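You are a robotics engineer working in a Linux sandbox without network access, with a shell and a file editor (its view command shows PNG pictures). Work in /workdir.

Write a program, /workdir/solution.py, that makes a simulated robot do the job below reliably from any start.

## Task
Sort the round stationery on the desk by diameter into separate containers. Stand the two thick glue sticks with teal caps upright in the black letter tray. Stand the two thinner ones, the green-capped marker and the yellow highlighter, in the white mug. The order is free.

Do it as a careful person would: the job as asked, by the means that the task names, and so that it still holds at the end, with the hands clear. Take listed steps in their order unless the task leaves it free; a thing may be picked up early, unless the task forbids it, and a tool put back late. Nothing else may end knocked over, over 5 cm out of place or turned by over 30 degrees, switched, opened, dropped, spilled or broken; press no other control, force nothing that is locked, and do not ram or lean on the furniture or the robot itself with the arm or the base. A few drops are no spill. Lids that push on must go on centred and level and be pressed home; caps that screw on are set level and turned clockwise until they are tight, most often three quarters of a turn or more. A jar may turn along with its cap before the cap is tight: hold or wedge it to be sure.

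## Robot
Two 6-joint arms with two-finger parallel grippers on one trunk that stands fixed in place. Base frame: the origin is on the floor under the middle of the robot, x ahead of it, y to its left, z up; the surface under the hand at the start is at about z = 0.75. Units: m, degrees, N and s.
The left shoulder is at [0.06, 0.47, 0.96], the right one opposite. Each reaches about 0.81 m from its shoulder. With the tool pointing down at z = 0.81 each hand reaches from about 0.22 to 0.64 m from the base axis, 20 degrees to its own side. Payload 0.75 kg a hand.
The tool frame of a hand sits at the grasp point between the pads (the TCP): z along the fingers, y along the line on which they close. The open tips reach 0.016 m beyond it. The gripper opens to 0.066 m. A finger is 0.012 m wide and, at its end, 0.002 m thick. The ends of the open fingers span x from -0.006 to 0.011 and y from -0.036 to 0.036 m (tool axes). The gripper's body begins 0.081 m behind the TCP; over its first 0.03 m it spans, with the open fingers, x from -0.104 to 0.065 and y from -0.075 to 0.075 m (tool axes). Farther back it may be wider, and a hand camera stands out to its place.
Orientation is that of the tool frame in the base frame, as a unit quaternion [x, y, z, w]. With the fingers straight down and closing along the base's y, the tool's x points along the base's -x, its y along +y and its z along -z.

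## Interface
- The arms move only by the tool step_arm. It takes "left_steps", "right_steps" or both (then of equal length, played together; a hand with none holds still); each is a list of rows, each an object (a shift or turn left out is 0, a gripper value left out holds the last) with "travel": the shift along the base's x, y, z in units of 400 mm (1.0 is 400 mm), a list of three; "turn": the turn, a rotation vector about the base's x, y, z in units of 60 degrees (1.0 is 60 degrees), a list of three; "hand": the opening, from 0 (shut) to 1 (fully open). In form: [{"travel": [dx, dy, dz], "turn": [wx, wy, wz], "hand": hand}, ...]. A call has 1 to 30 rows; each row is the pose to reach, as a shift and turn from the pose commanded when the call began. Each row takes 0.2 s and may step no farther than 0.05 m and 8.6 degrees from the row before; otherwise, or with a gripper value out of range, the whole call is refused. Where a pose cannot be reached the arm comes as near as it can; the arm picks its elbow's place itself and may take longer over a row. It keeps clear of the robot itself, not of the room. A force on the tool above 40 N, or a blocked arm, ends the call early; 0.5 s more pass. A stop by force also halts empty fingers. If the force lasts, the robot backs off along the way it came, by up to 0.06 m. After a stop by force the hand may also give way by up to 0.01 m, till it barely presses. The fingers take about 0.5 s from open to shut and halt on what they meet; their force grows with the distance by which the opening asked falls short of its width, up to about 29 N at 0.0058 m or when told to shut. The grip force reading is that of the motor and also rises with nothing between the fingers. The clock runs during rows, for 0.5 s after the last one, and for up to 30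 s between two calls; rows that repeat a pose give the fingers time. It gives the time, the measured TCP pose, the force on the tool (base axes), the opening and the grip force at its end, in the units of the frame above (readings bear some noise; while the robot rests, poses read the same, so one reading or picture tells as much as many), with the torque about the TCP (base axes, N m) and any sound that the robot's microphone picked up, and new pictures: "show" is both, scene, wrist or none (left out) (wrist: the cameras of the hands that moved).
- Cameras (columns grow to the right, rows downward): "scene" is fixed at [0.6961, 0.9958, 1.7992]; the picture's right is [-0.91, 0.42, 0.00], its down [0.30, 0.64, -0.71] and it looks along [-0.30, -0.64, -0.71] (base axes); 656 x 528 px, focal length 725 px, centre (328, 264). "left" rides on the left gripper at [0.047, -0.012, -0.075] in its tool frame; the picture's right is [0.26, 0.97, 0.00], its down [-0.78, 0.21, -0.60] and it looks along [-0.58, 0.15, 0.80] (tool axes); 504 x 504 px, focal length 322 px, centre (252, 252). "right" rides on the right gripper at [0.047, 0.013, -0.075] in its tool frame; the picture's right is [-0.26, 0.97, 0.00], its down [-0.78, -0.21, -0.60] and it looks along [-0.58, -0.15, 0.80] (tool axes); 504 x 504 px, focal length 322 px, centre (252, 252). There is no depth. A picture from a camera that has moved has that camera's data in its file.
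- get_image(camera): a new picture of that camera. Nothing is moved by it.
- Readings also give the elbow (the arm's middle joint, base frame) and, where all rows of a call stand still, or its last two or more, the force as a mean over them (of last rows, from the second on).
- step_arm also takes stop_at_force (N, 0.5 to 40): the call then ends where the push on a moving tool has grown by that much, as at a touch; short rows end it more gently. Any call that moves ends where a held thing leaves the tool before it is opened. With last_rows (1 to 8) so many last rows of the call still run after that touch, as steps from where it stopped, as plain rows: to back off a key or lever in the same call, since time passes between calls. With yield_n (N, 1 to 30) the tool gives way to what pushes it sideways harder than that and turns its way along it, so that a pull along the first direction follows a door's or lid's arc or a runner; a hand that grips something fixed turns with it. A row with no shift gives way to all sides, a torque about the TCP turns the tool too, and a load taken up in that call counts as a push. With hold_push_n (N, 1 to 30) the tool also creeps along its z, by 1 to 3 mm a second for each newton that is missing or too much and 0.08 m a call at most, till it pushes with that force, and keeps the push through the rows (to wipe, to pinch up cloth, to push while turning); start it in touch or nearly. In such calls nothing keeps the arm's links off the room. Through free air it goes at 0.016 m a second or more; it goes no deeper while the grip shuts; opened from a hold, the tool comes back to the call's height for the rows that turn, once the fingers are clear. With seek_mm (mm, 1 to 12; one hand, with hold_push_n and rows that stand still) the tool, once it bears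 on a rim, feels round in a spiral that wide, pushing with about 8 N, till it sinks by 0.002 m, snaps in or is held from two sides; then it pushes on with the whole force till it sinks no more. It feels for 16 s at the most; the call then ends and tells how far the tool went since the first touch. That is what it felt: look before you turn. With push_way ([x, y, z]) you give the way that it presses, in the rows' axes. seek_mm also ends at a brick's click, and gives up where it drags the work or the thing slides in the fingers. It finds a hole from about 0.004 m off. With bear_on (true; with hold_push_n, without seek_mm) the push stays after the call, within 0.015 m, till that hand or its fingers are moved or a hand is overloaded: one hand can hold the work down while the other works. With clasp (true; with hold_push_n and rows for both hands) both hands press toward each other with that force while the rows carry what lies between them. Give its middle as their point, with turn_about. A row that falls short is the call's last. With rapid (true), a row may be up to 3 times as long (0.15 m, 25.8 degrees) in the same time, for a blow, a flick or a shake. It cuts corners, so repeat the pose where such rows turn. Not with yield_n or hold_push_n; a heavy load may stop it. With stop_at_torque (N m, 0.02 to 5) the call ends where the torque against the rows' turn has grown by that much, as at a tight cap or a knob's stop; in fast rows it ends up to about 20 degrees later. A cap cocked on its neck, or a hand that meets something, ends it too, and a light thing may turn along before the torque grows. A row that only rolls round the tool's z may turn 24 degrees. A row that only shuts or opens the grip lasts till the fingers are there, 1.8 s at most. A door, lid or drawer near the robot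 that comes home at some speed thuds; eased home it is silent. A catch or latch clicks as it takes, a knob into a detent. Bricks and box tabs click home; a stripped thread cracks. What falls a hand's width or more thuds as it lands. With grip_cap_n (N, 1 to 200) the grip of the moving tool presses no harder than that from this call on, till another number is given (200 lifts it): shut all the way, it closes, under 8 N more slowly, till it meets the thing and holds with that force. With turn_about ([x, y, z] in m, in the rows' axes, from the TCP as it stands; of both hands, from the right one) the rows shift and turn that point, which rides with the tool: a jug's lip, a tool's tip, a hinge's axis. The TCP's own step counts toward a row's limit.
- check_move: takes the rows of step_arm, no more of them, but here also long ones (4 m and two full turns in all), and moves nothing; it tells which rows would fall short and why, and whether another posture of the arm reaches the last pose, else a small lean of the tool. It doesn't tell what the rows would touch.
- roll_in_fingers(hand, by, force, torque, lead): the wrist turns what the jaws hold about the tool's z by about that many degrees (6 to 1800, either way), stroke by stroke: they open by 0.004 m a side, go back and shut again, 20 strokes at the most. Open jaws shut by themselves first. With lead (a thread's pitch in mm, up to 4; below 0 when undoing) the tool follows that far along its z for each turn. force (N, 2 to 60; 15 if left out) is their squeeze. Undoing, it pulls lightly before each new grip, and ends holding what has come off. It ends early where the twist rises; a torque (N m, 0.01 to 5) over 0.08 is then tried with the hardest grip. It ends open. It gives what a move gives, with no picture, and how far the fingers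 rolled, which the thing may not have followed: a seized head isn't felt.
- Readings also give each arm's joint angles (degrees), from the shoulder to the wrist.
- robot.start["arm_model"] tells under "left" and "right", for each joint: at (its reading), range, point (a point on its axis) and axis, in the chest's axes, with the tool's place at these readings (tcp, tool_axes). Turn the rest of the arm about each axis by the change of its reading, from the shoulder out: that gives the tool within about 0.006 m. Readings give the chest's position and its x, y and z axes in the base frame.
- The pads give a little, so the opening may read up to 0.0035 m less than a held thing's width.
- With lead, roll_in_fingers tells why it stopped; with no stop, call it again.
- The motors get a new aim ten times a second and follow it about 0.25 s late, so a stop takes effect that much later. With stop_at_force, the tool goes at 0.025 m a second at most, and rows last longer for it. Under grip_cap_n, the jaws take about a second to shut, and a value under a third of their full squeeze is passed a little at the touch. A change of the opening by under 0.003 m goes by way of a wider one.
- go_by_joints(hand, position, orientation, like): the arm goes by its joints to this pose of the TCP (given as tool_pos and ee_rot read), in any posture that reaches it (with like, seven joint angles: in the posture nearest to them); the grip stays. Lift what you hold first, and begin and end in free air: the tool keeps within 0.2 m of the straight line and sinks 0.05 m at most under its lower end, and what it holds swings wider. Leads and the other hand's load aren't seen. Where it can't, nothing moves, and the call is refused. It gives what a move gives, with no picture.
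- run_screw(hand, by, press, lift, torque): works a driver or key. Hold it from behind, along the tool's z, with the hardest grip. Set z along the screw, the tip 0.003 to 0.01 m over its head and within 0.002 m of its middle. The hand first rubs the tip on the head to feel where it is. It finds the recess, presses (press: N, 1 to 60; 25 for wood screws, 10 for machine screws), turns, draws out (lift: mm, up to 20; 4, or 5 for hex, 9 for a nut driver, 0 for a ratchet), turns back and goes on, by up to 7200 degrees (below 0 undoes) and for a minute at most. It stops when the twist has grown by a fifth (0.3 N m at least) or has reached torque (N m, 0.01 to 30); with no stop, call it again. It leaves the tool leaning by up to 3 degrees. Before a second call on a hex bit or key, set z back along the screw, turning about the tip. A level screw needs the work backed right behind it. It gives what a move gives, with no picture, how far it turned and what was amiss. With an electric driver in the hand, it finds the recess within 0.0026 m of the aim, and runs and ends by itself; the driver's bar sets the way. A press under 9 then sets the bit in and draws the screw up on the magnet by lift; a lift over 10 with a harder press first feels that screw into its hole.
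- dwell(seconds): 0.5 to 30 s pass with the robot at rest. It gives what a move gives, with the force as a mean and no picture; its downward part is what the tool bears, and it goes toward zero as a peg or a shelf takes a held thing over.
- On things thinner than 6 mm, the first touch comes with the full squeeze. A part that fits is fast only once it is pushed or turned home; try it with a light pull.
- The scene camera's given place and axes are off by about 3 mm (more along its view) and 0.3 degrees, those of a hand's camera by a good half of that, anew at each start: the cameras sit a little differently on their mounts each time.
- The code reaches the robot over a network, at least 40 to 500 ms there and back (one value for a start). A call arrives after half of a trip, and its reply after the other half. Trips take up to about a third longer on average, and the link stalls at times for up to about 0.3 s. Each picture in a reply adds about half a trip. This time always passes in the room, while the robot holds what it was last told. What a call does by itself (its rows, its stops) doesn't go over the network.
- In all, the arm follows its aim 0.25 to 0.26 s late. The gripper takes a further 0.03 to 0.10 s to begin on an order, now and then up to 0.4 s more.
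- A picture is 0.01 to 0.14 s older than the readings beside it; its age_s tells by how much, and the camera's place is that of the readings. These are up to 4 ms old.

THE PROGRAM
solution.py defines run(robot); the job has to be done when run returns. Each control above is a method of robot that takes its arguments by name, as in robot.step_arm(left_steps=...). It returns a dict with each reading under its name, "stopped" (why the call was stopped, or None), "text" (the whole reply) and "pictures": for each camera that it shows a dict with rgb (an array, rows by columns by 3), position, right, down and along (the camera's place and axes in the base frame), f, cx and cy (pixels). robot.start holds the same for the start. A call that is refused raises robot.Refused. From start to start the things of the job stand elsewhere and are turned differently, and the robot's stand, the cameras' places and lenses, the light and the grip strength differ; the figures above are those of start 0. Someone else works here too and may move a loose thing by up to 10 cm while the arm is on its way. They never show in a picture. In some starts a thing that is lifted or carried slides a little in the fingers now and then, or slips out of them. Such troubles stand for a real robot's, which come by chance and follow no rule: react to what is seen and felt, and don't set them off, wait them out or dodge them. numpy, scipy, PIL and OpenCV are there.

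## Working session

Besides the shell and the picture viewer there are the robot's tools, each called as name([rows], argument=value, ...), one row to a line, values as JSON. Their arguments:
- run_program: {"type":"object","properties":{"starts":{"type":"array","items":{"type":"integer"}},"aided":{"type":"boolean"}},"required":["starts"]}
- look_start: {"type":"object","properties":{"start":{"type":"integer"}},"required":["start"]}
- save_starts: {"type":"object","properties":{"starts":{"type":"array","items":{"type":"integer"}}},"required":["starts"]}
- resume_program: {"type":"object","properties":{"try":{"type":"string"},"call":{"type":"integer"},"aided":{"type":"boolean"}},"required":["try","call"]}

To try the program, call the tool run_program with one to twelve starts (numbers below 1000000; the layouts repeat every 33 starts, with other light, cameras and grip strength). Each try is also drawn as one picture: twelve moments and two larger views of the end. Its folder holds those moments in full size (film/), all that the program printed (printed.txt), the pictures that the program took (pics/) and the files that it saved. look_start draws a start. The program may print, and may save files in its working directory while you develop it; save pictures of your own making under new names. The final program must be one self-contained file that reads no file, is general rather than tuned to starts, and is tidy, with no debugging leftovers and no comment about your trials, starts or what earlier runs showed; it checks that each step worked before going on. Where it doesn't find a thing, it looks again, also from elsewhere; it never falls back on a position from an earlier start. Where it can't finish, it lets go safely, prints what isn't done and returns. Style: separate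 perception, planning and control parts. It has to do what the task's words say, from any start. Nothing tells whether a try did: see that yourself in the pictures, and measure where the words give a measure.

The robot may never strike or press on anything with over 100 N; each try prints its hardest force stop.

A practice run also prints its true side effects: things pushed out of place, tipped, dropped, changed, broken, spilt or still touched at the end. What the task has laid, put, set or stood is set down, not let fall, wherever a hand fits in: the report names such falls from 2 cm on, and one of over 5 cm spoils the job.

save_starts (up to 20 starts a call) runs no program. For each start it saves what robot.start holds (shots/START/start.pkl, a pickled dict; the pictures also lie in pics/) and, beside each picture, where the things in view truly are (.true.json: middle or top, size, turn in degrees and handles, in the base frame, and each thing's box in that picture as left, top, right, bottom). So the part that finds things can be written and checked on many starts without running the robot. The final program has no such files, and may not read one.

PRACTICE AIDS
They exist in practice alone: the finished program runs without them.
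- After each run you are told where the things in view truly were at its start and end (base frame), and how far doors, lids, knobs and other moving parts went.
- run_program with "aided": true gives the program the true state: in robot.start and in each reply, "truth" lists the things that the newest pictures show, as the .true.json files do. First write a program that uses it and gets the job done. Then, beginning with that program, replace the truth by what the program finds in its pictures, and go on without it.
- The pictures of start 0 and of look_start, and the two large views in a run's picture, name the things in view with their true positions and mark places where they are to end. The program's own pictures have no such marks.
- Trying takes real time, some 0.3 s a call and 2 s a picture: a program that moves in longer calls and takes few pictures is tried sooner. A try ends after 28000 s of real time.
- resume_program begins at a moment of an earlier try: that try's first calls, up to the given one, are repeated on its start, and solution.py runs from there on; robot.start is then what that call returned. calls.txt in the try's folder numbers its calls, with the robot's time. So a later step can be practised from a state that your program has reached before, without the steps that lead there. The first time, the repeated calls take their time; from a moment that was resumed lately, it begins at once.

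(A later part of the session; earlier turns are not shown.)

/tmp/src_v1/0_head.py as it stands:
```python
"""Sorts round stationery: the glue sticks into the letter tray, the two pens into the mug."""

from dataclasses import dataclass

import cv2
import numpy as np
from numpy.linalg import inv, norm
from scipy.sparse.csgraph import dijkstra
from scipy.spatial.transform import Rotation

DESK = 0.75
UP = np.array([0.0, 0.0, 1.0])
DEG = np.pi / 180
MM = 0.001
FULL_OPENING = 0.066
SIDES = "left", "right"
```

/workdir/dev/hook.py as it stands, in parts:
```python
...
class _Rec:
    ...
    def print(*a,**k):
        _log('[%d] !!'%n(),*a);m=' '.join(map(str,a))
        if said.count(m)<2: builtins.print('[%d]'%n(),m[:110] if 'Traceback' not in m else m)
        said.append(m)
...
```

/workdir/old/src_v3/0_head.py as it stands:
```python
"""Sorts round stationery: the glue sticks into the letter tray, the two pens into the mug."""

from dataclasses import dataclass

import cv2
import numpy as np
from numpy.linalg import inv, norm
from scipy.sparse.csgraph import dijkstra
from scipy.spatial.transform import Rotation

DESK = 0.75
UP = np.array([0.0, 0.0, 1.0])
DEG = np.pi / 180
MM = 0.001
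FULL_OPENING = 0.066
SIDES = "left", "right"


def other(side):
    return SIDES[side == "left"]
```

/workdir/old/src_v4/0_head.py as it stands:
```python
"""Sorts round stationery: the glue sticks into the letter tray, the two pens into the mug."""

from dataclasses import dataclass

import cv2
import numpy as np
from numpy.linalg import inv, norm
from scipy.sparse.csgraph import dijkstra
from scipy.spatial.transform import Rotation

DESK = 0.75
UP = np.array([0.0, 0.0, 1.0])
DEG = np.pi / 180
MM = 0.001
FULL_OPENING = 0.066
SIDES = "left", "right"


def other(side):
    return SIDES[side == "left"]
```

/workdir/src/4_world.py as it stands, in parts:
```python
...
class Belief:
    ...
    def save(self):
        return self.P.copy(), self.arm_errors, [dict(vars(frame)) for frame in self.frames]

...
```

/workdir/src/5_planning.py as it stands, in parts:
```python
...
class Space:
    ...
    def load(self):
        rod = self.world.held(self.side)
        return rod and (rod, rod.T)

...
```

```bash
cd /workdir && python3 - <<'E'
from PIL import Image
d='runs/017_start106/pics/'
ks=['117','120','122','132']
W=Image.new('RGB',(504*4,504))
for i,k in enumerate(ks): W.paste(Image.open(d+k+'_right.png'),(504*i,0))
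W.resize((1512,378)).save('/tmp/m106.png')
E
cat src/4_world.py
```

```text
# ---------------------------------------------------------------- perception: where everything is

def about(origin, pivot):
    """Matrix that restates a twist about origin as one about pivot."""
    A = np.eye(6)
    A[3:, :3] = np.cross(np.eye(3), pivot - origin).T
    return A


class Frame:
    """A pose to be estimated: in the base frame, or in the tool frame of the hand that carries it."""

    def __init__(self, slot, T=None, hand=None):
        self.slot, self.T, self.hand = slice(slot, slot + 6), T, hand


class Thing(Frame):
    def __init__(self, slot, name, shape):
        super().__init__(slot)
        self.name, self.shape = name, shape
        self.witnesses = ()     # the cameras that confirmed it at the last look
        self.eyes = {}          # for each camera: from where its picture was last used
        self.imprint = None     # while it is held: how it looks from the hand
        self.last_seen = None   # while it is lost: where it last stood

    @property
    def is_settled(self):
        """Whether two cameras have agreed on its place."""
        return self.T is not None and len(self.eyes) > 1


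class Belief:
    """Kalman filter over the arms' joint offsets, the cameras' mounts and the poses of the things."""

    ARM_ERROR = np.r_[np.array([1.0, 0.3, 0.3, 2.8, 2.0, 2.8]) * DEG, [3.5 * MM] * 3]
    ARM_DRIFT = np.r_[np.array([0.05, 0.05, 0.05, 0.15, 0.15, 0.15]) * DEG, [0.5 * MM] * 3]
    HAND_CAMERA, SCENE_CAMERA = np.repeat([0.2 * DEG, 1.5 * MM], 3), np.repeat([0.35 * DEG, 4 * MM], 3)

    def __init__(self, start, shapes):
        self.chains = {side: Chain(side, start["arm_model"][side], start["chest position"]) for side in SIDES}
        self.joints, self.told, self.openings = {}, {}, {}
        self.arm_slots = {"left": slice(0, 9), "right": slice(9, 18)}
        self.arm_errors = np.zeros(18)
        self.things = [Thing(36 + 6 * k, name, shape) for k, (name, shape) in enumerate(shapes)]
        self.P = np.diag(np.r_[self.ARM_ERROR, self.ARM_ERROR, self.HAND_CAMERA, self.HAND_CAMERA,
                               self.SCENE_CAMERA, np.zeros(6 * len(shapes))] ** 2)
        self.read(start)
        self.cameras = {side: Frame(18 + 6 * k, inv(self.told[side]) @ told_pose(start["pictures"][side]), side)
                        for k, side in enumerate(SIDES)}
        self.cameras["scene"] = Frame(30, told_pose(start["pictures"]["scene"]))
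        self.frames = list(self.cameras.values()) + self.things

    def read(self, reply):
        """Takes in the readings. An arm's errors drift a little as it moves."""
        for side, slot in self.arm_slots.items():
            joints = np.radians(np.delete(reply[side + "_joint angles"], 2))
            self.P[slot, slot] += np.diag(self.ARM_DRIFT ** 2) * abs(joints - self.joints.get(side, joints)).max()
            self.joints[side], self.openings[side] = joints, reply[side + "_width"]
            self.told[side] = pose(Rotation.from_quat(reply[side + "_ee_rot"]).as_matrix(), reply[side + "_tool_pos"])

    def offsets(self, side):
        return self.arm_errors[self.arm_slots[side]][:6]

    def shift(self, side):
        return self.arm_errors[self.arm_slots[side]][6:]

    def posture(self, side):
        return self.joints[side] + self.offsets(side)

    def tool(self, side):
        """The tool's true pose."""
        true, read = self.chains[side].tool([self.posture(side), self.joints[side]])
        return shifted(true, self.shift(side)) @ inv(read) @ self.told[side]

    def where(self, frame):
        return self.tool(frame.hand) @ frame.T if frame.hand else frame.T

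    def slopes(self, frame, pivot):
        """The frame's twist about pivot for a unit change of each state."""
        J, tool = np.zeros((6, len(self.P))), np.eye(4)
        if frame.hand:
            tool = self.tool(frame.hand)
            joints = self.chains[frame.hand].jacobian(self.posture(frame.hand))
            J[:, self.arm_slots[frame.hand]] = np.hstack([about(tool[:3, 3], pivot) @ joints, np.eye(6)[:, 3:]])
        J[:, frame.slot] = about((tool @ frame.T)[:3, 3], pivot) @ np.kron(np.eye(2), tool[:3, :3])
        return J

    def seen_by(self, camera, thing):
        """Slopes of the thing's pose, as that camera sees it."""
        pivot = self.where(thing)[:3, 3]
        return self.slopes(thing, pivot) - self.slopes(self.cameras[camera], pivot)

    def aim(self, picture):
        picture.T = self.where(self.cameras[picture.camera])

    def place(self, thing, T, spread, hand=None):
        """Starts a thing afresh at T, uncertain by spread (degrees about x, y and z, then mm along them)."""
        free = np.eye(6)
        free[:3, :3] -= thing.shape.is_round * np.outer(T[:3, 2], T[:3, 2])
        self.P[thing.slot], self.P[:, thing.slot] = 0, 0
        self.P[thing.slot, thing.slot] = free @ np.diag(spread * np.repeat([DEG, MM], 3)) ** 2 @ free
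        thing.T, thing.hand, thing.eyes, thing.imprint = T, hand, {}, None

    def equations(self, picture, thing, match):
        """A match as six equations for the states: their slopes, their misses and the misses' inverse covariance."""
        T = self.where(thing)
        slopes, misses = match.equations(T, T[:3, 3])
        basis, slopes = np.linalg.qr(slopes)
        A = slopes @ self.seen_by(picture.camera, thing)
        return A, basis.T @ misses, inv(A @ self.P @ A.T + np.eye(len(A)))

    def surprise(self, picture, thing, match):
        """How far a match is from what was expected (chi squared)."""
        _, misses, weights = self.equations(picture, thing, match)
        return misses @ weights @ misses

    def fuse(self, picture, thing, match):
        """Corrects all states by one match."""
        total = np.zeros(len(self.P))
        for _ in range(3):
            A, misses, weights = self.equations(picture, thing, match)
            gain = self.P @ A.T @ weights
            step = gain @ (misses + A @ total) - total
            total += step
            self.arm_errors = self.arm_errors + step[:18]
            for frame in self.frames:
                if frame.T is not None:
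                    frame.T = twisted(frame.T, step[frame.slot])
            self.aim(picture)
        self.P = self.P - gain @ A @ self.P
        self.P = (self.P + self.P.T) / 2

    def save(self):
        return self.P.copy(), self.arm_errors, [dict(vars(frame)) for frame in self.frames]

    def restore(self, saved):
        self.P, self.arm_errors = saved[0].copy(), saved[1]
        for frame, fields in zip(self.frames, saved[2]):
            vars(frame).update(fields)

    def distance(self, points, without=()):
        """Distance from points to the nearest known thing."""
        gaps = [thing.shape.distance(carry(inv(self.where(thing)), points))
                for thing in self.things if thing.T is not None and thing not in without]
        return np.min(gaps, 0) if gaps else np.ones(points.shape[:-1])

    def arm_balls(self, side):
        middles, radii = self.chains[side].balls(self.posture(side), self.openings[side])
        return middles + self.shift(side), radii


class World(Belief):
    """Keeps the belief in line with the pictures, and finds things anew that are not where they were."""

    AREA = np.array([[0.17, -0.62], [0.80, 0.68]])
    # Spreads (degrees, mm) of a thing that rests on a level surface, that leans on something, that is held.
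    RESTING, LOOSE, GRIPPED = (0.3, 0.3, 6, 8, 8, 0.4), (9, 9, 9, 7, 7, 6), (1, 1.5, 1, 1.5, 1, 1.5)

    def __init__(self, start):
        super().__init__(start, [("mug", Mug()), ("marker", MARKER), ("highlighter", HIGHLIGHTER),
                                 ("first glue stick", GLUE_STICK), ("second glue stick", GLUE_STICK),
                                 ("letter tray", Tray()), ("monitor", Monitor())])
        self.mug, self.marker, self.highlighter, *self.sticks, self.tray, self.monitor = self.things
        self.rng = np.random.default_rng(0)
        self.handle_weighed_at = np.zeros(3)

    def held(self, side):
        return next((thing for thing in self.things if thing.hand == side), None)

    def grasp(self, rod, side):
        """Notes that the pads have closed on the rod, which centres it between them."""
        T = inv(self.tool(side)) @ rod.T
        self.place(rod, pose(turn(1, np.arctan2(T[0, 2], T[2, 2])), T[:3, 3] * (1, 0, 1)), self.GRIPPED, side)

    def release(self, rod):
        """Notes that the rod was let go: it comes to rest upright or flat, or else leans on something."""
        T = self.where(rod)
        rest = max(rod.shape.rests(), key=lambda rest: rest[:3, 2] @ T[:3, 2])
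        rest = shifted(rest, (T[0, 3], T[1, 3], self.level(T[:3, 3])))
        rests = rest[:3, 2] @ T[:3, 2] > 0.99 and abs(rest[2, 3] - T[2, 3]) < 0.006
        self.place(rod, *((rest, self.RESTING) if rests else (T, self.LOOSE)))
        rod.witnesses = ()

    def lose(self, thing):
        if thing.T is not None:
            thing.last_seen = None if thing.hand else thing.T
        thing.T, thing.hand, thing.witnesses = None, None, ()

    def obstacles(self):
        """The poses of the things that no hand holds. One that is lost may yet be where it last stood."""
        places = {thing: thing.last_seen if thing.T is None else thing.T for thing in self.things if not thing.hand}
        return {thing: T for thing, T in places.items() if T is not None}

    def home(self, rod):
        return self.tray if rod in self.sticks else self.mug

    def is_home(self, rod):
        """Whether the rod stands in its container."""
        home = self.home(rod)
        if rod.T is None or home.T is None or rod.hand:
            return False
        T = inv(home.T) @ rod.T
        foot = T[:3, 3] - np.sign(T[2, 2]) * T[:3, 2] * rod.shape.length / 2
        if home is self.tray:
            return T[2, 2] > np.cos(8 * DEG) and foot[2] < 0.012 and np.all(abs(foot[:2]) < home.shape.half - 0.01)
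        return abs(T[2, 2]) > np.cos(45 * DEG) and foot[2] < 0.04 and norm(foot[:2]) < home.shape.radius

    def observe(self, reply):
        """Takes in a reply's readings and pictures."""
        self.read(reply)
        shown = reply["pictures"]
        pictures = [Picture(camera, shown[camera]) for camera in ("scene", *SIDES) if camera in shown]
        for picture in pictures:
            self.aim(picture)
            side = picture.camera
            picture.blank_robot([self.arm_balls(arm) for arm in SIDES if arm != side],
                                (self.told[side], self.openings[side]) if side in SIDES else None)
            if side in SIDES:
                self.align(picture)
        for thing in sorted(self.things, key=lambda thing: not thing.hand):
            (self.track if thing.hand else self.revise)(thing, pictures)
        self.weigh_handle(pictures)

    def align(self, picture):
        """Corrects what is known of an arm by fitting all known things at once to its hand's picture.

        If they do not show where they should, it tries again as if nothing were known of that arm."""
        things = [thing for thing in self.things if thing.T is not None and thing.shape.is_round and not thing.hand]
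        outlines = [Outline(picture, thing.shape, thing.T, self.hiding(thing)) for thing in things]
        in_view = [(thing, outline) for thing, outline in zip(things, outlines) if outline.measure(1)[2].sum() >= 20]
        slot, pivot = self.arm_slots[picture.camera], picture.T[:3, 3]
        J = self.slopes(self.cameras[picture.camera], pivot)
        for doubt in (0, 1) if len(in_view) > 1 else ():
            P = self.P.copy()
            P[slot, slot] += doubt * np.diag(self.ARM_ERROR ** 2)
            twist = best_twist([outline for _, outline in in_view], pivot, 1.5 * J @ P @ J.T, self.rng)
            matches = [(thing, Match(picture, thing.shape, twisted(thing.T, about(pivot, thing.T[:3, 3]) @ twist),
                                     np.diag(np.repeat([DEG, 3 * MM], 3) ** 2), self.hiding(thing), self.rng))
                       for thing, _ in in_view]
            good = [(thing, match) for thing, match in matches if match.shown >= 18 and match.quality >= 0.8]
            if len(good) > 1:
                self.P = P
                for thing, match in good:
                    if self.surprise(picture, thing, match) < 40:
                        self.take_in(picture, thing, match)
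                return

    def take_in(self, picture, thing, match):
        """Fuses a match, unless that camera has shown the thing from the same place before."""
        eye = inv(self.where(thing)) @ picture.T[:, 3]
        if norm(eye - thing.eyes.get(picture.camera, 0)) > 0.02:
            self.fuse(picture, thing, match)
            thing.eyes = {**thing.eyes, picture.camera: inv(self.where(thing)) @ picture.T[:, 3]}

    def hiding(self, thing):
        """A test of which points the other things hide from an eye."""
        others = [(one.shape, inv(self.where(one))) for one in self.things if one is not thing and one.T is not None]
        return occlusion(lambda points: np.min(
            [np.ones(len(points))] + [shape.distance(carry(T, points)) for shape, T in others], 0))

    def follow(self, thing, pictures):
        """Fits the thing to each picture where it is believed to be, and takes in the good fits."""
        matches, hidden = [], self.hiding(thing)
        thing.witnesses = ()
        for picture in pictures:
            self.aim(picture)
            T, J = self.where(thing), self.seen_by(picture.camera, thing)
            floor = np.repeat([0.1 * DEG, 0.6 * thing.shape.slack + 0.3 * MM], 3)
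            match = Match(picture, thing.shape, T, J @ self.P @ J.T + np.diag(floor ** 2), hidden, self.rng)
            matches.append(match)
            if match.shown >= 15 and match.quality >= 0.8 * thing.shape.clean:
                thing.witnesses += (picture.camera,)
                self.take_in(picture, thing, match)
        return matches

    def track(self, rod, pictures):
        """Follows a held rod, which may have slid in the fingers."""
        picture = next(picture for picture in pictures if picture.camera == rod.hand)
        self.aim(picture)
        slide = rod.imprint and rod.imprint.slide(picture, self.hiding(rod), self.rng)
        if slide:
            motion, covariance = slide
            self.place(rod, motion @ rod.T, self.GRIPPED, rod.hand)
            slopes = about(Imprint.PADS, rod.T[:3, 3])[:, [1, 3, 5]]
            self.P[rod.slot, rod.slot] += slopes @ covariance @ slopes.T
        self.follow(rod, pictures)
        rod.imprint = rod.imprint or Imprint(picture, rod.shape, rod.T, self.cameras[rod.hand].T)

    def revise(self, thing, pictures):
        """Follows the thing; where the pictures are in doubt about it, weighs other places against this one."""
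        clean = thing.shape.clean

        def merit(matches):
            return sum(m.shown - 2.5 * clean * m.missed for m in matches)

        def is_clean(matches):
            return thing.witnesses and sum((1 - clean) * m.shown - clean * m.missed for m in matches) >= 0

        before, is_settled = self.save(), thing.is_settled
        best, to_beat = before, 0
        if thing.T is not None:
            matches = self.follow(thing, pictures)
            is_denied = any(m.missed >= 10 and m.quality < 0.6 * clean for m in matches)
            if is_clean(matches) or thing is self.monitor or is_settled and not is_denied:
                return
            if not thing.witnesses and any(m.missed >= 10 and m.quality < 0.45 * clean for m in matches):
                self.lose(thing)
            best, to_beat = self.save(), max(merit(matches), 0) + (20 if is_settled and thing.witnesses else 5)
        for picture in pictures:
            self.restore(before)
            self.aim(picture)
            for T, spread, oddness in self.guesses(thing, picture):
                self.restore(before)
                self.place(thing, T, spread)
                matches = self.follow(thing, [picture])
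                if not thing.witnesses or matches[0].share < 0.15 or self.is_twin(thing, picture):
                    continue
                matches += self.follow(thing, [one for one in pictures if one is not picture])
                thing.witnesses += (picture.camera,)
                share = sum(m.share for m in matches if m.picture.camera in thing.witnesses)
                if share >= 0.3 and merit(matches) - oddness > to_beat:
                    best, to_beat = self.save(), merit(matches) - oddness + 2
                    if is_clean(matches) and len(thing.witnesses) > 1 and thing.shape.is_round and not oddness:
                        return
        self.restore(best)

    def is_twin(self, thing, picture):
        """Whether the picture has the thing's cap where that of another of its kind is known to be."""
        def to_cap(one):
            return (self.where(one) @ (0, 0, 0.03, 1) - picture.T[:, 3])[:3]
        return any(norm(np.cross(to_cap(twin), unit(to_cap(thing)))) < 0.018 for twin in self.things
                   if twin is not thing and twin.shape is thing.shape and twin.T is not None)

    def level(self, point):
        """Height of the surface under a point."""
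        inside = self.tray.T is not None and np.all(abs(inv(self.tray.T) @ np.r_[point, 1])[:2] < self.tray.shape.half)
        return DESK + inside * self.tray.shape.floor

    def guesses(self, thing, picture):
        """Poses at which the picture may show the thing, each with its spread and how odd it would be."""
        shape = thing.shape
        if isinstance(shape, Rod):
            return self.rod_guesses(shape, picture)
        tiles = np.mgrid[0.3:0.7:0.15, -0.45:0.65:0.15, DESK:1:1].reshape(3, -1).T
        anchors = [shifted(rest, tile) for tile in tiles for rest in shape.rests()]
        anchors = sweep(picture, shape, anchors, 0.075, 0.005 if shape.is_round else 0.0125, 5)
        if not shape.is_round:
            yaws = pose(turn(2, np.linspace(-3, 3, 5) * DEG))
            anchors = [fine for T in anchors for fine in sweep(picture, shape, T @ yaws, 0.04, 0.004, 2)]
        return [(T, self.RESTING, 0) for T in anchors]

    def rod_guesses(self, shape, picture):
        """Guesses that put a rod's coloured part on a patch of that colour, or the rod into the mug."""
        anchors, eye = [], picture.T[:3, 3]
        parts = [(start + end - shape.length) / 2 for start, end, _ in shape.bands if end - start > 0.02]
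        for pixel, area in colour_spots(picture, shape):
            ray = picture.rays(pixel)
            depth = (DESK + 0.04 - eye[2]) / min(ray[2], -1e-6)
            spot, size = eye + depth * ray, area * (depth / picture.f) ** 2
            if np.all((spot[:2] > self.AREA[0]) & (spot[:2] < self.AREA[1])) and 1e-4 < size < 0.01:
                for rest in shifted(np.array(shape.rests()), self.level(spot) * UP):
                    for part in carry(rest, np.outer(parts, UP)):
                        anchors.append(shifted(rest, eye + ray * (part[2] - eye[2]) / ray[2] - part))
        standing = sweep(picture, shape, [T for T in anchors if T[2, 2] > 0.5], 0.018, 0.003, 3)
        flat = sweep(picture, shape, [T for T in anchors if T[2, 2] < 0.5], 0.018, 0.003, 4)
        leaning = [] if self.mug.T is None or not anchors else sweep(
            picture, shape, [self.mug.T @ T for T in self.mug.shape.leans(shape)], 0.003, 0.003, 3)
        return ([(T, self.RESTING, 0) for T in standing] + [(T, self.RESTING, 14 * shape.can_stand) for T in flat]
                + [(T, self.LOOSE, 8) for T in leaning] + [(T, self.LOOSE, 28) for T in flat[:2]])

    def weigh_handle(self, pictures):
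        """Gathers what the pictures tell of the way that the mug's handle points."""
        if self.mug.T is None:
            return
        mug, foot = self.mug.shape, self.mug.T[:3, 3]
        evidence = mug.evidence * (norm(foot - self.handle_weighed_at) < 0.012)
        hidden = occlusion(lambda points: np.minimum(self.distance(points, [self.mug]),
                                                     tube_distance(points - foot, -1, mug.radius, 0, mug.height)))
        for picture in pictures:
            if picture.camera in self.mug.witnesses:
                self.aim(picture)
                evidence = evidence + handle_evidence(picture, mug, self.mug.T, hidden)
        mug.weigh_handle(evidence)
        self.handle_weighed_at = foot
```

View /tmp/m106.png

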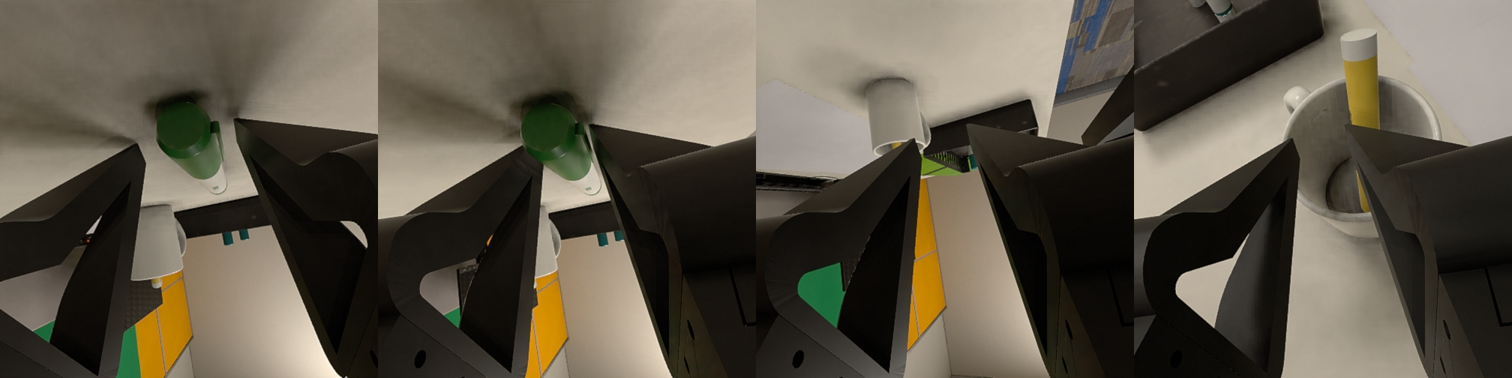

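```bash
cd /workdir && cat > dev/closes.py <<'E'
import pickle,glob,sys,numpy as np
from scipy.spatial.transform import Rotation
rows=[]
for pat in sys.argv[1:]:
  for d in sorted(glob.glob('runs/%s_start*'%pat),key=lambda s:int(s.split('start')[1])):
    try: L=pickle.load(open(d+'/log.pkl','rb'))
    except Exception as e: continue
    for i,(n,k,r) in enumerate(L):
        if n!='step_arm' or not isinstance(r,dict): continue
        for s in('left','right'):
            R=k.get(s+'_steps')
            if R and R[-1].get('hand')==0 and len(R)>=4:
                w=R[1]['hand']*66
                # last glide before
                j=i-1
                while not(L[j][1].get(s+'_steps') and 'travel' in L[j][1][s+'_steps'][-1]): j-=1
                j0=j
                while 'show' not in L[j0][1]: j0-=1
                pre=L[i-1][2]
                z=Rotation.from_quat(r[s+'_ee_rot']).as_matrix()
                print(d[5:],i,s[0],'w%.0f'%w,'n%d'%(j-j0),'air',np.round(L[j0][2][s+'_contact_force'][2]),'pre',np.round(pre[s+'_contact_force']),'post',np.round(r[s+'_contact_force']),'width %.1f'%(r[s+'_width']*1e3),'grip %.0f'%r[s+'_grasp_force'],'tilt %.0f roll %.0f'%(np.degrees(np.arccos(-z[2,2])),np.degrees(np.arcsin(z[2,1]))),'d',np.round((np.array(r[s+'_tool_pos'])-pre[s+'_tool_pos'])*1e3,1))
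E
python3 dev/closes.py 012 013 014 015 018 > /tmp/cl.txt; grep -v w25 /tmp/cl.txt | grep -v w24; echo; grep -E 'w25|w24' /tmp/cl.txt | head -24
```

```text
012_start1 63 r w17 n1 air 5.0 pre [-10.  -2.   7.] post [-14.  -2.   6.] width 14.7 grip 21 tilt 23 roll -0 d [0.7 0.6 0. ]
012_start1 86 r w18 n1 air 3.0 pre [-1.  0.  8.] post [ -9. -11.   7.] width 19.3 grip 21 tilt 7 roll 0 d [ 0.1 -0.8 -0.2]
012_start2 70 r w17 n1 air 4.0 pre [ 1. -6. 11.] post [1. 0. 7.] width 15.5 grip 31 tilt 34 roll 1 d [ 1.2 -0.2 -0.1]
012_start2 88 r w17 n2 air 4.0 pre [ 4. 14. 21.] post [-4.  8. 22.] width 15.5 grip 31 tilt 26 roll 1 d [-0.3 -0.2 -0.1]
012_start2 110 r w18 n1 air 6.0 pre [-2. -4.  8.] post [ 1. -2.  7.] width 18.7 grip 31 tilt 4 roll 0 d [3.2 1.  0. ]
012_start3 62 r w17 n1 air 5.0 pre [0. 2. 8.] post [-4. -1.  6.] width 15.4 grip 32 tilt 26 roll 1 d [ 1.3 -0.6  0.3]
012_start3 88 r w18 n2 air 5.0 pre [ -5. -14.   3.] post [-1. -4.  3.] width 19.1 grip 33 tilt 18 roll -0 d [0.3 0.8 0. ]
012_start7 82 r w17 n1 air 6.0 pre [2. 2. 6.] post [2. 1. 8.] width 14.9 grip 29 tilt 8 roll 1 d [-0.5 -0.1 -0.8]
012_start7 110 r w18 n1 air 5.0 pre [-11.  -9.   8.] post [-10.  -6.   3.] width 19.2 grip 29 tilt 9 roll 0 d [1.7 2.7 0.2]
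013_start0 81 r w17 n1 air 5.0 pre [-9. -4.  4.] post [-7. -4.  5.] width 15.4 grip 29 tilt 8 roll 0 d [ 0.9  0.5 -0.1]
013_start0 107 l w18 n1 air 5.0 pre [-6. 10.  6.] post [-7. 11.  6.] width 18.8 grip 30 tilt 22 roll -1 d [ 0.4 -1.4 -0.1]
013_start4 68 r w17 n1 air -9.0 pre [-7. -4.  5.] post [-12.  -6.   3.] width 15.7 grip 28 tilt 8 roll 1 d [ 0.6  0.6 -0.5]
013_start4 90 r w18 n1 air 5.0 pre [5. 5. 5.] post [-0. -0.  5.] width 18.9 grip 27 tilt 8 roll 1 d [-0.3 -0.3 -0.7]
013_start5 67 r w17 n2 air -8.0 pre [ 2.  3. 20.] post [-0.  1. 19.] width 15.8 grip 27 tilt 8 roll 1 d [ 0.9 -0.2  0.1]
013_start5 81 r w17 n2 air -8.0 pre [-19. -10.  15.] post [-6. -6. 13.] width 16.0 grip 27 tilt 9 roll 1 d [ 4.2 -0.8  0. ]
013_start5 106 r w18 n1 air -6.0 pre [-1.  3.  8.] post [ 0.  6. 10.] width 19.0 grip 27 tilt 24 roll 2 d [-0.7 -0.8  0. ]
013_start6 59 r w17 n1 air 5.0 pre [ 6.  1. 10.] post [7. 3. 9.] width 15.7 grip 33 tilt 9 roll 3 d [0.1 2.6 0.1]
013_start6 84 l w18 n1 air -2.0 pre [ 2. -3.  7.] post [ 5. -5.  8.] width 17.0 grip 30 tilt 2 roll -0 d [ 0.  -0.2 -0.1]
013_start8 63 r w17 n2 air 7.0 pre [3. 0. 5.] post [ 3. -0.  7.] width 15.4 grip 23 tilt 2 roll -0 d [-0.9 -0.1 -0.9]
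013_start8 89 r w18 n2 air 5.0 pre [-1. -6.  8.] post [-1. -6.  7.] width 17.6 grip 23 tilt 2 roll 0 d [-0.1  0.9  0.1]
013_start9 63 r w17 n1 air 5.0 pre [ 1. -0.  6.] post [3. 1. 7.] width 15.8 grip 33 tilt 10 roll -0 d [ 0.  -1.1 -0.4]
013_start9 89 r w18 n1 air 5.0 pre [-1.  0.  4.] post [-0.  2.  7.] width 18.8 grip 33 tilt 9 roll -3 d [-0.4 -0.7  0.1]
013_start10 62 r w17 n1 air 6.0 pre [-12.  -4.   6.] post [-11.  -4.   5.] width 15.9 grip 26 tilt 7 roll 1 d [ 2.3 -0.7  0.5]
013_start10 85 r w18 n1 air 6.0 pre [-10.  -7.   6.] post [-4. -2.  5.] width 19.1 grip 26 tilt 6 roll 0 d [1.5 1.2 0.3]
013_start11 66 r w17 n1 air 5.0 pre [3. 1. 5.] post [-8. -6.  4.] width 15.5 grip 33 tilt 10 roll -2 d [-1.7 -0.1 -2.4]
013_start11 92 r w18 n2 air -8.0 pre [ 5. 14. -8.] post [ 4.  9. -0.] width 18.8 grip 33 tilt 19 roll 1 d [ 0.5 -1.2  0.1]
013_start12 62 r w17 n1 air 6.0 pre [-11.  -4.   6.] post [-7. -3.  5.] width 15.5 grip 33 tilt 8 roll -2 d [0.9 0.  0.3]
013_start12 86 r w18 n1 air 4.0 pre [-11. -10.   8.] post [-6. -5.  7.] width 18.7 grip 30 tilt 32 roll 1 d [-0.1  1.6  0.2]
013_start13 59 r w17 n1 air 5.0 pre [3. 0. 5.] post [-2.  0.  6.] width 15.4 grip 32 tilt 7 roll 1 d [-0.6  0.7 -0.9]
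013_start13 85 r w18 n2 air 6.0 pre [2. 3. 4.] post [5. 5. 7.] width 16.8 grip 33 tilt 8 roll 0 d [-0.1 -0.7 -0.2]
013_start14 103 r w17 n2 air -7.0 pre [-5. -2.  8.] post [-7. -2. 10.] width 14.9 grip 33 tilt 4 roll -1 d [-1.3 -1.1 -0.1]
013_start14 125 r w18 n1 air 6.0 pre [0. 0. 7.] post [-4. -4.  6.] width 19.1 grip 30 tilt 12 roll -1 d [-0.1  0.8 -0.1]
013_start15 59 r w17 n1 air 6.0 pre [ 4. -2. 10.] post [-1. -1.  8.] width 15.7 grip 21 tilt 7 roll -0 d [-0.1  0.2  0. ]
013_start15 85 r w18 n1 air 4.0 pre [14. 14. -6.] post [ 7.  9. -0.] width 17.7 grip 21 tilt 0 roll -0 d [-2.6  1.1 -0.1]
014_start16 71 r w17 n1 air 3.0 pre [-6. -1.  5.] post [-1.  0.  5.] width 15.7 grip 33 tilt 1 roll 0 d [ 0.6 -0.1 -1.5]
014_start16 96 r w18 n1 air 1.0 pre [1. 3. 8.] post [-6. -8.  8.] width 18.9 grip 33 tilt 8 roll 1 d [-0.1 -0.3  0. ]
014_start17 63 r w17 n1 air 4.0 pre [-12.  -3.   5.] post [-14.  -4.   3.] width 15.4 grip 33 tilt 13 roll 13 d [1.5 0.9 0.2]
014_start17 88 r w18 n2 air 3.0 pre [10. 14.  5.] post [5. 8. 7.] width 18.8 grip 32 tilt 16 roll -2 d [-2.2  0.1  0. ]
014_start18 68 r w17 n1 air 4.0 pre [-1.  0. -8.] post [ 1.  0. -2.] width 15.7 grip 30 tilt 6 roll 1 d [2.9 1.3 2.6]
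014_start18 92 r w18 n1 air 5.0 pre [1. 3. 5.] post [-0.  1.  5.] width 19.0 grip 30 tilt 10 roll 1 d [-0.6 -1.5 -1.9]
014_start19 77 r w17 n2 air 6.0 pre [4. 3. 5.] post [3. 2. 5.] width 15.5 grip 25 tilt 22 roll -1 d [ 0.  -0.3 -0.4]
014_start19 100 r w18 n1 air 6.0 pre [5. 7. 9.] post [-3.  4.  8.] width 19.3 grip 25 tilt 7 roll 2 d [-5.4  3.1  0. ]
014_start20 76 r w17 n1 air 5.0 pre [ 1. -0.  5.] post [9. 7. 9.] width 15.8 grip 32 tilt 4 roll -4 d [ 0.  -1.  -1.2]
014_start20 88 r w17 n1 air 5.0 pre [2. 2. 5.] post [-10.  -8.   5.] width 15.8 grip 33 tilt 4 roll -4 d [-0.4 -0.2 -0.6]
014_start20 111 r w18 n1 air 5.0 pre [-2. -1.  4.] post [-2. -3.  7.] width 18.7 grip 33 tilt 33 roll -2 d [ 0.5 -0.2 -0.1]
014_start21 67 r w17 n1 air 5.0 pre [ 0. -1. 10.] post [ 3. -1.  9.] width 14.5 grip 30 tilt 6 roll 2 d [ 2.3  0.3 -0.3]
014_start21 95 r w18 n2 air 5.0 pre [ 5. 18. -6.] post [2. 3. 1.] width 18.9 grip 30 tilt 32 roll 1 d [-0.2 -2.5  0. ]
014_start22 73 r w17 n1 air 4.0 pre [-12.  -3.   3.] post [-5.  0.  4.] width 14.7 grip 34 tilt 10 roll -0 d [1.  0.  0.2]
014_start22 99 r w18 n2 air 5.0 pre [ 4.  5. -8.] post [ 8.  9. -1.] width 18.8 grip 33 tilt 3 roll 0 d [0.4 0.3 0.2]
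014_start23 69 r w17 n2 air 4.0 pre [16.  0. 14.] post [ 3. -1. 14.] width 15.8 grip 31 tilt 46 roll 2 d [0.1 1.3 0.1]
014_start23 92 r w18 n1 air 6.0 pre [1. 4. 4.] post [5. 8. 6.] width 19.1 grip 31 tilt 18 roll -1 d [ 0.2 -0.6 -1.1]
014_start24 67 r w17 n1 air 5.0 pre [-13.  -0.   6.] post [-16.  -1.   3.] width 14.6 grip 33 tilt 23 roll -0 d [ 1.7  0.8 -0.4]
014_start24 91 r w18 n1 air 3.0 pre [-5. -7.  5.] post [-1. -3.  4.] width 19.0 grip 29 tilt 16 roll -1 d [ 0.4  1.3 -0.1]
014_start25 69 r w17 n1 air 4.0 pre [-11.  -4.   7.] post [-13.  -6.   5.] width 15.4 grip 33 tilt 24 roll 3 d [1.9 0.5 0. ]
014_start25 103 r w18 n2 air -10.0 pre [ 2. -0.  7.] post [ 1. -0.  8.] width 19.0 grip 33 tilt 9 roll 1 d [-0.5  0.6  0.3]
014_start26 62 r w17 n1 air 6.0 pre [ 3. -1.  6.] post [-2. -1.  5.] width 15.6 grip 33 tilt 7 roll 1 d [ 0.4  0.  -0.5]
014_start26 83 r w18 n1 air 4.0 pre [4. 2. 5.] post [0. 0. 6.] width 18.9 grip 30 tilt 7 roll -2 d [-1.1 -0.1 -1.5]
014_start39 75 r w17 n2 air 5.0 pre [-16.  -7.   3.] post [-6. -2.  4.] width 15.8 grip 22 tilt 8 roll 3 d [ 0.3 -0.2  0. ]
014_start39 100 l w18 n1 air 5.0 pre [-3.  3.  7.] post [ 3. -4.  9.] width 19.2 grip 22 tilt 3 roll -0 d [ 0.6  1.  -0.1]
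015_start27 100 r w17 n1 air -8.0 pre [-7. -4.  6.] post [-4. -1.  6.] width 15.8 grip 24 tilt 43 roll -1 d [ 1.2  0.4 -0.3]
015_start27 125 r w18 n2 air -5.0 pre [-2. -1.  5.] post [-10. -14.   4.] width 18.4 grip 22 tilt 3 roll 3 d [-1.9  0.8  0.1]
015_start27 144 r w18 n1 air 4.0 pre [-12. -18.   2.] post [-10. -16.   4.] width 18.4 grip 22 tilt 3 roll 3 d [ 0.5 -0.2  0.2]
015_start28 146 r w17 n1 air 3.0 pre [-15.   2.   9.] post [-8.  2.  5.] width 16.0 grip 25 tilt 10 roll -3 d [ 1.4  0.  -0.3]
015_start28 170 r w18 n1 air 7.0 pre [-1. -1. 14.] post [-1.  6. 19.] width 19.2 grip 25 tilt 3 roll 0 d [-3.1  3.7 -0.5]
015_start29 79 r w17 n1 air 6.0 pre [2. 0. 6.] post [ 1. -1.  7.] width 14.6 grip 31 tilt 3 roll -3 d [ 0.  -0.3  0. ]
015_start29 97 r w17 n2 air 2.0 pre [4. 2. 5.] post [3. 3. 5.] width 14.6 grip 31 tilt 8 roll -3 d [-0.2 -1.  -0.8]
015_start29 121 r w18 n2 air 5.0 pre [ -7. -19.   8.] post [ -5. -11.   7.] width 15.8 grip 31 tilt 12 roll 2 d [0.7 1.5 0. ]
015_start30 89 r w17 n1 air 5.0 pre [-11.  -4.   5.] post [-3. -1.  5.] width 16.0 grip 23 tilt 6 roll -1 d [2.1 0.4 0. ]
015_start30 116 r w18 n2 air -9.0 pre [-14. -14.   3.] post [-6. -6.  3.] width 18.9 grip 23 tilt 3 roll 2 d [0.2 0.4 0. ]
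015_start30 132 r w18 n1 air 6.0 pre [-0. -2.  4.] post [7. 6. 6.] width 19.1 grip 23 tilt 3 roll 2 d [ 0.5  0.7 -1.5]
015_start31 94 r w17 n2 air 6.0 pre [2. 2. 6.] post [-1.  1.  5.] width 16.0 grip 25 tilt 38 roll 1 d [-0.4 -0.5 -0.1]
015_start31 118 r w17 n1 air 7.0 pre [-7. -1.  7.] post [-6.  0.  6.] width 15.5 grip 24 tilt 30 roll 0 d [ 0.9 -0.5 -0.6]
015_start31 132 r w18 n1 air 3.0 pre [4. 1. 4.] post [ 0. -1.  6.] width 18.9 grip 22 tilt 29 roll 1 d [ 0.   0.2 -0.5]
015_start31 158 r w17 n2 air 5.0 pre [ 6. -1. -9.] post [ 1. -2. -0.] width 15.8 grip 24 tilt 37 roll -0 d [-0.2  0.   0.1]
015_start32 88 r w17 n1 air 2.0 pre [ 2.  0. 11.] post [ 3. -1. 10.] width 15.2 grip 30 tilt 7 roll -2 d [ 0.2 -0.8  0. ]
015_start32 119 r w18 n1 air 6.0 pre [ -7. -11.   7.] post [-4. -8.  4.] width 16.8 grip 31 tilt 9 roll -1 d [ 1.7  0.4 -0.2]
015_start32 134 r w18 n1 air 6.0 pre [ -8. -12.  10.] post [-2. -7.  5.] width 16.8 grip 32 tilt 9 roll -1 d [ 2.9  1.8 -0.1]
018_start101 65 r w17 n1 air 7.0 pre [ 2.  3. 12.] post [ 7.  2. 14.] width 14.9 grip 33 tilt 4 roll 1 d [ 2.2 -0.7  0. ]
018_start101 91 r w18 n1 air 4.0 pre [ 7. 21. -6.] post [ 3. 12.  1.] width 19.2 grip 29 tilt 4 roll 0 d [ 1.3 -1.7  0. ]
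018_start106 94 r w17 n1 air 6.0 pre [4. 2. 6.] post [1. 0. 7.] width 14.6 grip 33 tilt 8 roll 1 d [-0.8 -0.2 -0.7]
018_start106 127 r w18 n1 air 5.0 pre [-1.  1.  5.] post [2. 3. 6.] width 19.0 grip 29 tilt 1 roll -0 d [ 1.3  0.6 -0.5]

012_start1 16 l w24 n1 air -5.0 pre [ 14. -19.  -6.] post [ 4. -4. -2.] width 23.9 grip 20 tilt 24 roll 3 d [0.9 0.6 1. ]
012_start1 40 l w24 n2 air 6.0 pre [ 4. -2.  5.] post [ 4. -4.  8.] width 23.8 grip 21 tilt 19 roll 2 d [-0.3  0.1 -0.9]
012_start2 13 l w24 n1 air 6.0 pre [-12.  14.   4.] post [-8.  8.  3.] width 23.3 grip 31 tilt 32 roll -2 d [ 0.9 -1.2  0.8]
012_start2 35 l w24 n1 air -5.0 pre [ 3. -3.  6.] post [ 3. -3.  7.] width 23.3 grip 31 tilt 16 roll -0 d [-0.9  0.5 -1.5]
012_start3 13 l w24 n1 air 2.0 pre [-12.  16.   4.] post [-12.  17.   2.] width 23.4 grip 33 tilt 30 roll 1 d [ 0.9 -1.   0.5]
012_start3 37 l w24 n1 air 6.0 pre [-6. 10.  4.] post [-6.  8.  4.] width 23.5 grip 32 tilt 31 roll 1 d [ 0.5 -0.4  0.1]
012_start7 13 r w24 n1 air 3.0 pre [-16. -11.   5.] post [-18. -11.   3.] width 23.4 grip 28 tilt 46 roll 1 d [0.7 0.5 0.2]
012_start7 36 l w24 n1 air -0.0 pre [-12.  16.   2.] post [-8. 11.  2.] width 23.2 grip 29 tilt 17 roll -2 d [ 0.9 -2.   0.1]
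012_start7 57 l w24 n2 air 6.0 pre [-1. -1.  5.] post [ 1. -3.  5.] width 23.1 grip 28 tilt 21 roll -1 d [ 0.2  0.1 -0.5]
013_start0 18 l w24 n1 air 2.0 pre [-10.  13.   3.] post [-2.  2.  5.] width 23.5 grip 28 tilt 21 roll -0 d [ 0.9 -1.2  0.4]
013_start0 39 l w24 n1 air 6.0 pre [-0. -2.  5.] post [-2.  3.  6.] width 23.5 grip 29 tilt 23 roll 1 d [ 1.   1.3 -1. ]
013_start4 15 l w24 n1 air 4.0 pre [  8. -10.  -7.] post [ 5. -8. -1.] width 23.6 grip 26 tilt 37 roll -2 d [0.4 0.4 1.4]
013_start4 36 l w24 n1 air 3.0 pre [-11.  14.   5.] post [-5.  6.  4.] width 23.0 grip 27 tilt 44 roll -2 d [ 1.4 -0.5 -1.4]
013_start5 15 l w24 n1 air -1.0 pre [-0. -0.  5.] post [-2.  3.  4.] width 23.3 grip 26 tilt 10 roll -2 d [ 0.   0.2 -1.1]
013_start5 37 l w24 n1 air 2.0 pre [-17.  18.   2.] post [-2.  2.  4.] width 23.5 grip 27 tilt 39 roll -4 d [ 0.7 -0.8  0. ]
013_start6 16 l w24 n1 air 5.0 pre [ 3. -0.  6.] post [-4.  2.  4.] width 23.6 grip 33 tilt 8 roll -2 d [-0.7 -0.5 -0.8]
013_start6 36 l w24 n1 air 6.0 pre [-16.   8.   3.] post [-14.   6.   2.] width 23.4 grip 32 tilt 15 roll -3 d [ 1.2 -0.9  0.5]
013_start8 13 l w24 n1 air -0.0 pre [-12.   8.   3.] post [-8.  6.  1.] width 23.6 grip 22 tilt 16 roll 1 d [ 1.6 -1.  -0.7]
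013_start8 37 l w24 n1 air -9.0 pre [ 3. -3.  5.] post [ 5. -5.  8.] width 23.8 grip 22 tilt 8 roll -0 d [-0.3  0.3 -0.9]
013_start9 14 l w24 n2 air 4.0 pre [-12.  11.   6.] post [-17.  14.   5.] width 23.5 grip 33 tilt 63 roll -7 d [ 1.  -0.4 -0.7]
013_start9 38 l w24 n2 air -8.0 pre [-8. 14.  3.] post [-7. 12.  3.] width 23.5 grip 33 tilt 38 roll -7 d [ 0.2 -0.2 -0.1]
013_start10 13 l w24 n1 air 4.0 pre [-14.  18.   4.] post [-14.  15.   4.] width 23.8 grip 26 tilt 50 roll -1 d [1.1 0.5 0.2]
013_start10 38 l w24 n2 air -8.0 pre [-12.  15.   3.] post [-8.  9.  3.] width 23.8 grip 24 tilt 35 roll -2 d [ 0.4 -0.1 -0.2]
013_start11 13 l w24 n1 air 3.0 pre [-15.  14.   4.] post [-14.  12.   3.] width 23.1 grip 33 tilt 28 roll 1 d [ 0.8 -0.7  0.8]
```

```bash
cd /workdir && python3 - <<'E'
import pickle,glob,numpy as np
air=[];low=[];grip=[];setd=[]
for d in sorted(glob.glob('runs/01[2-58]_start*')):
    L=pickle.load(open(d+'/log.pkl','rb'))
    shut={'left':False,'right':False}
    for i,(n,k,r) in enumerate(L):
        if not isinstance(r,dict): continue
        for s in shut:
            R=k.get(s+'_steps') if n=='step_arm' else None
            if R and 'hand' in R[-1]:
                if shut[s] and R[-1]['hand']>0: setd.append((round(L[i-1][2][s+'_contact_force'][2]),round(L[i-1][2][s+'_width']*1e3)))
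                shut[s]=R[-1]['hand']==0
            if shut[s] and r[s+'_width']>.009: grip.append((r[s+'_grasp_force'],d[5:],i,r[s+'_width'],bool(r['stopped'])))
            if R and 'travel' in R[-1]:
                fz=r[s+'_contact_force'][2];z=r[s+'_tool_pos'][2]
                touch=(not shut[s] and z<.785) or (shut[s] and len(R)<9 and z<.9)
                (low if touch else air).append(fz)
print('air',len(air),np.percentile(air,[50,90,99,99.8,100]).round(1))
print('low',len(low),np.percentile(low,[50,75,90,99,100]).round(1))
print(sorted(grip)[:6])
print(sorted(setd)[-25:])
E
sed -n 1,40p src/0_head.py; cat dev/ed.py; cat dev/drop.py | head -50
```

```text
air 1090 [0.6 6.  7.2 8.  8.3]
low 457 [ 5.5  7.4 10.3 17.  23.4]
[(19.8, '013_start15', 44, 0.0236, False), (19.9, '012_start1', 17, 0.0239, False), (20.1, '012_start1', 21, 0.0239, False), (20.1, '013_start15', 17, 0.0237, False), (20.2, '012_start1', 25, 0.0239, False), (20.2, '012_start1', 42, 0.0238, False)]
[(10, 23), (10, 24), (10, 24), (10, 24), (10, 24), (10, 24), (11, 23), (11, 23), (11, 24), (12, 23), (12, 23), (12, 23), (12, 23), (13, 23), (13, 24), (13, 24), (13, 24), (14, 23), (14, 23), (14, 23), (15, 23), (16, 24), (17, 23), (19, 23), (23, 23)]
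"""Sorts round stationery: the glue sticks into the letter tray, the two pens into the mug.

Perception fits the things' outlines to all three cameras, and thereby also finds the arms' true postures.
Planning chooses a hand, a grasp, a place and a route that keep clear of everything.
Control moves the soft arms there. The job ties these together, checks each step and plans anew after a setback.
"""

from dataclasses import dataclass

import cv2
import numpy as np
from numpy.linalg import inv, norm
from scipy.sparse.csgraph import dijkstra
from scipy.spatial.transform import Rotation

DESK = 0.75
UP = np.array([0.0, 0.0, 1.0])
DEG = np.pi / 180
MM = 0.001
FULL_OPENING = 0.066
SIDES = "left", "right"


def other(side):
    return SIDES[side == "left"]
def sub(p,*pairs):
    s=open(p).read()
    for a,b in pairs:
        assert s.count(a)==1,(p,a,s.count(a))
        s=s.replace(a,b)
    open(p,'w').write(s)

# ---- development test: the harness itself lets a rod fall once
_pu=Job.pick_up;_DROPPED=set()
def _pick_up(j,m):
    _pu(j,m)
    code=int(abs(j.robot.start['left_tool_pos'][0])*1e4)
    if j.rods.index(m.rod) in ((0,3),(1,2),(0,1))[code%3] and m.rod not in _DROPPED:
        _DROPPED.add(m.rod);print('TEST DROP',m.rod.name)
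        j.arms[m.side].set_opening(2*m.rod.shape.radius+.004)
        j.arms[m.side].set_opening(0,0);j.look();j.check_load(m.side)
Job.pick_up=_pick_up
```

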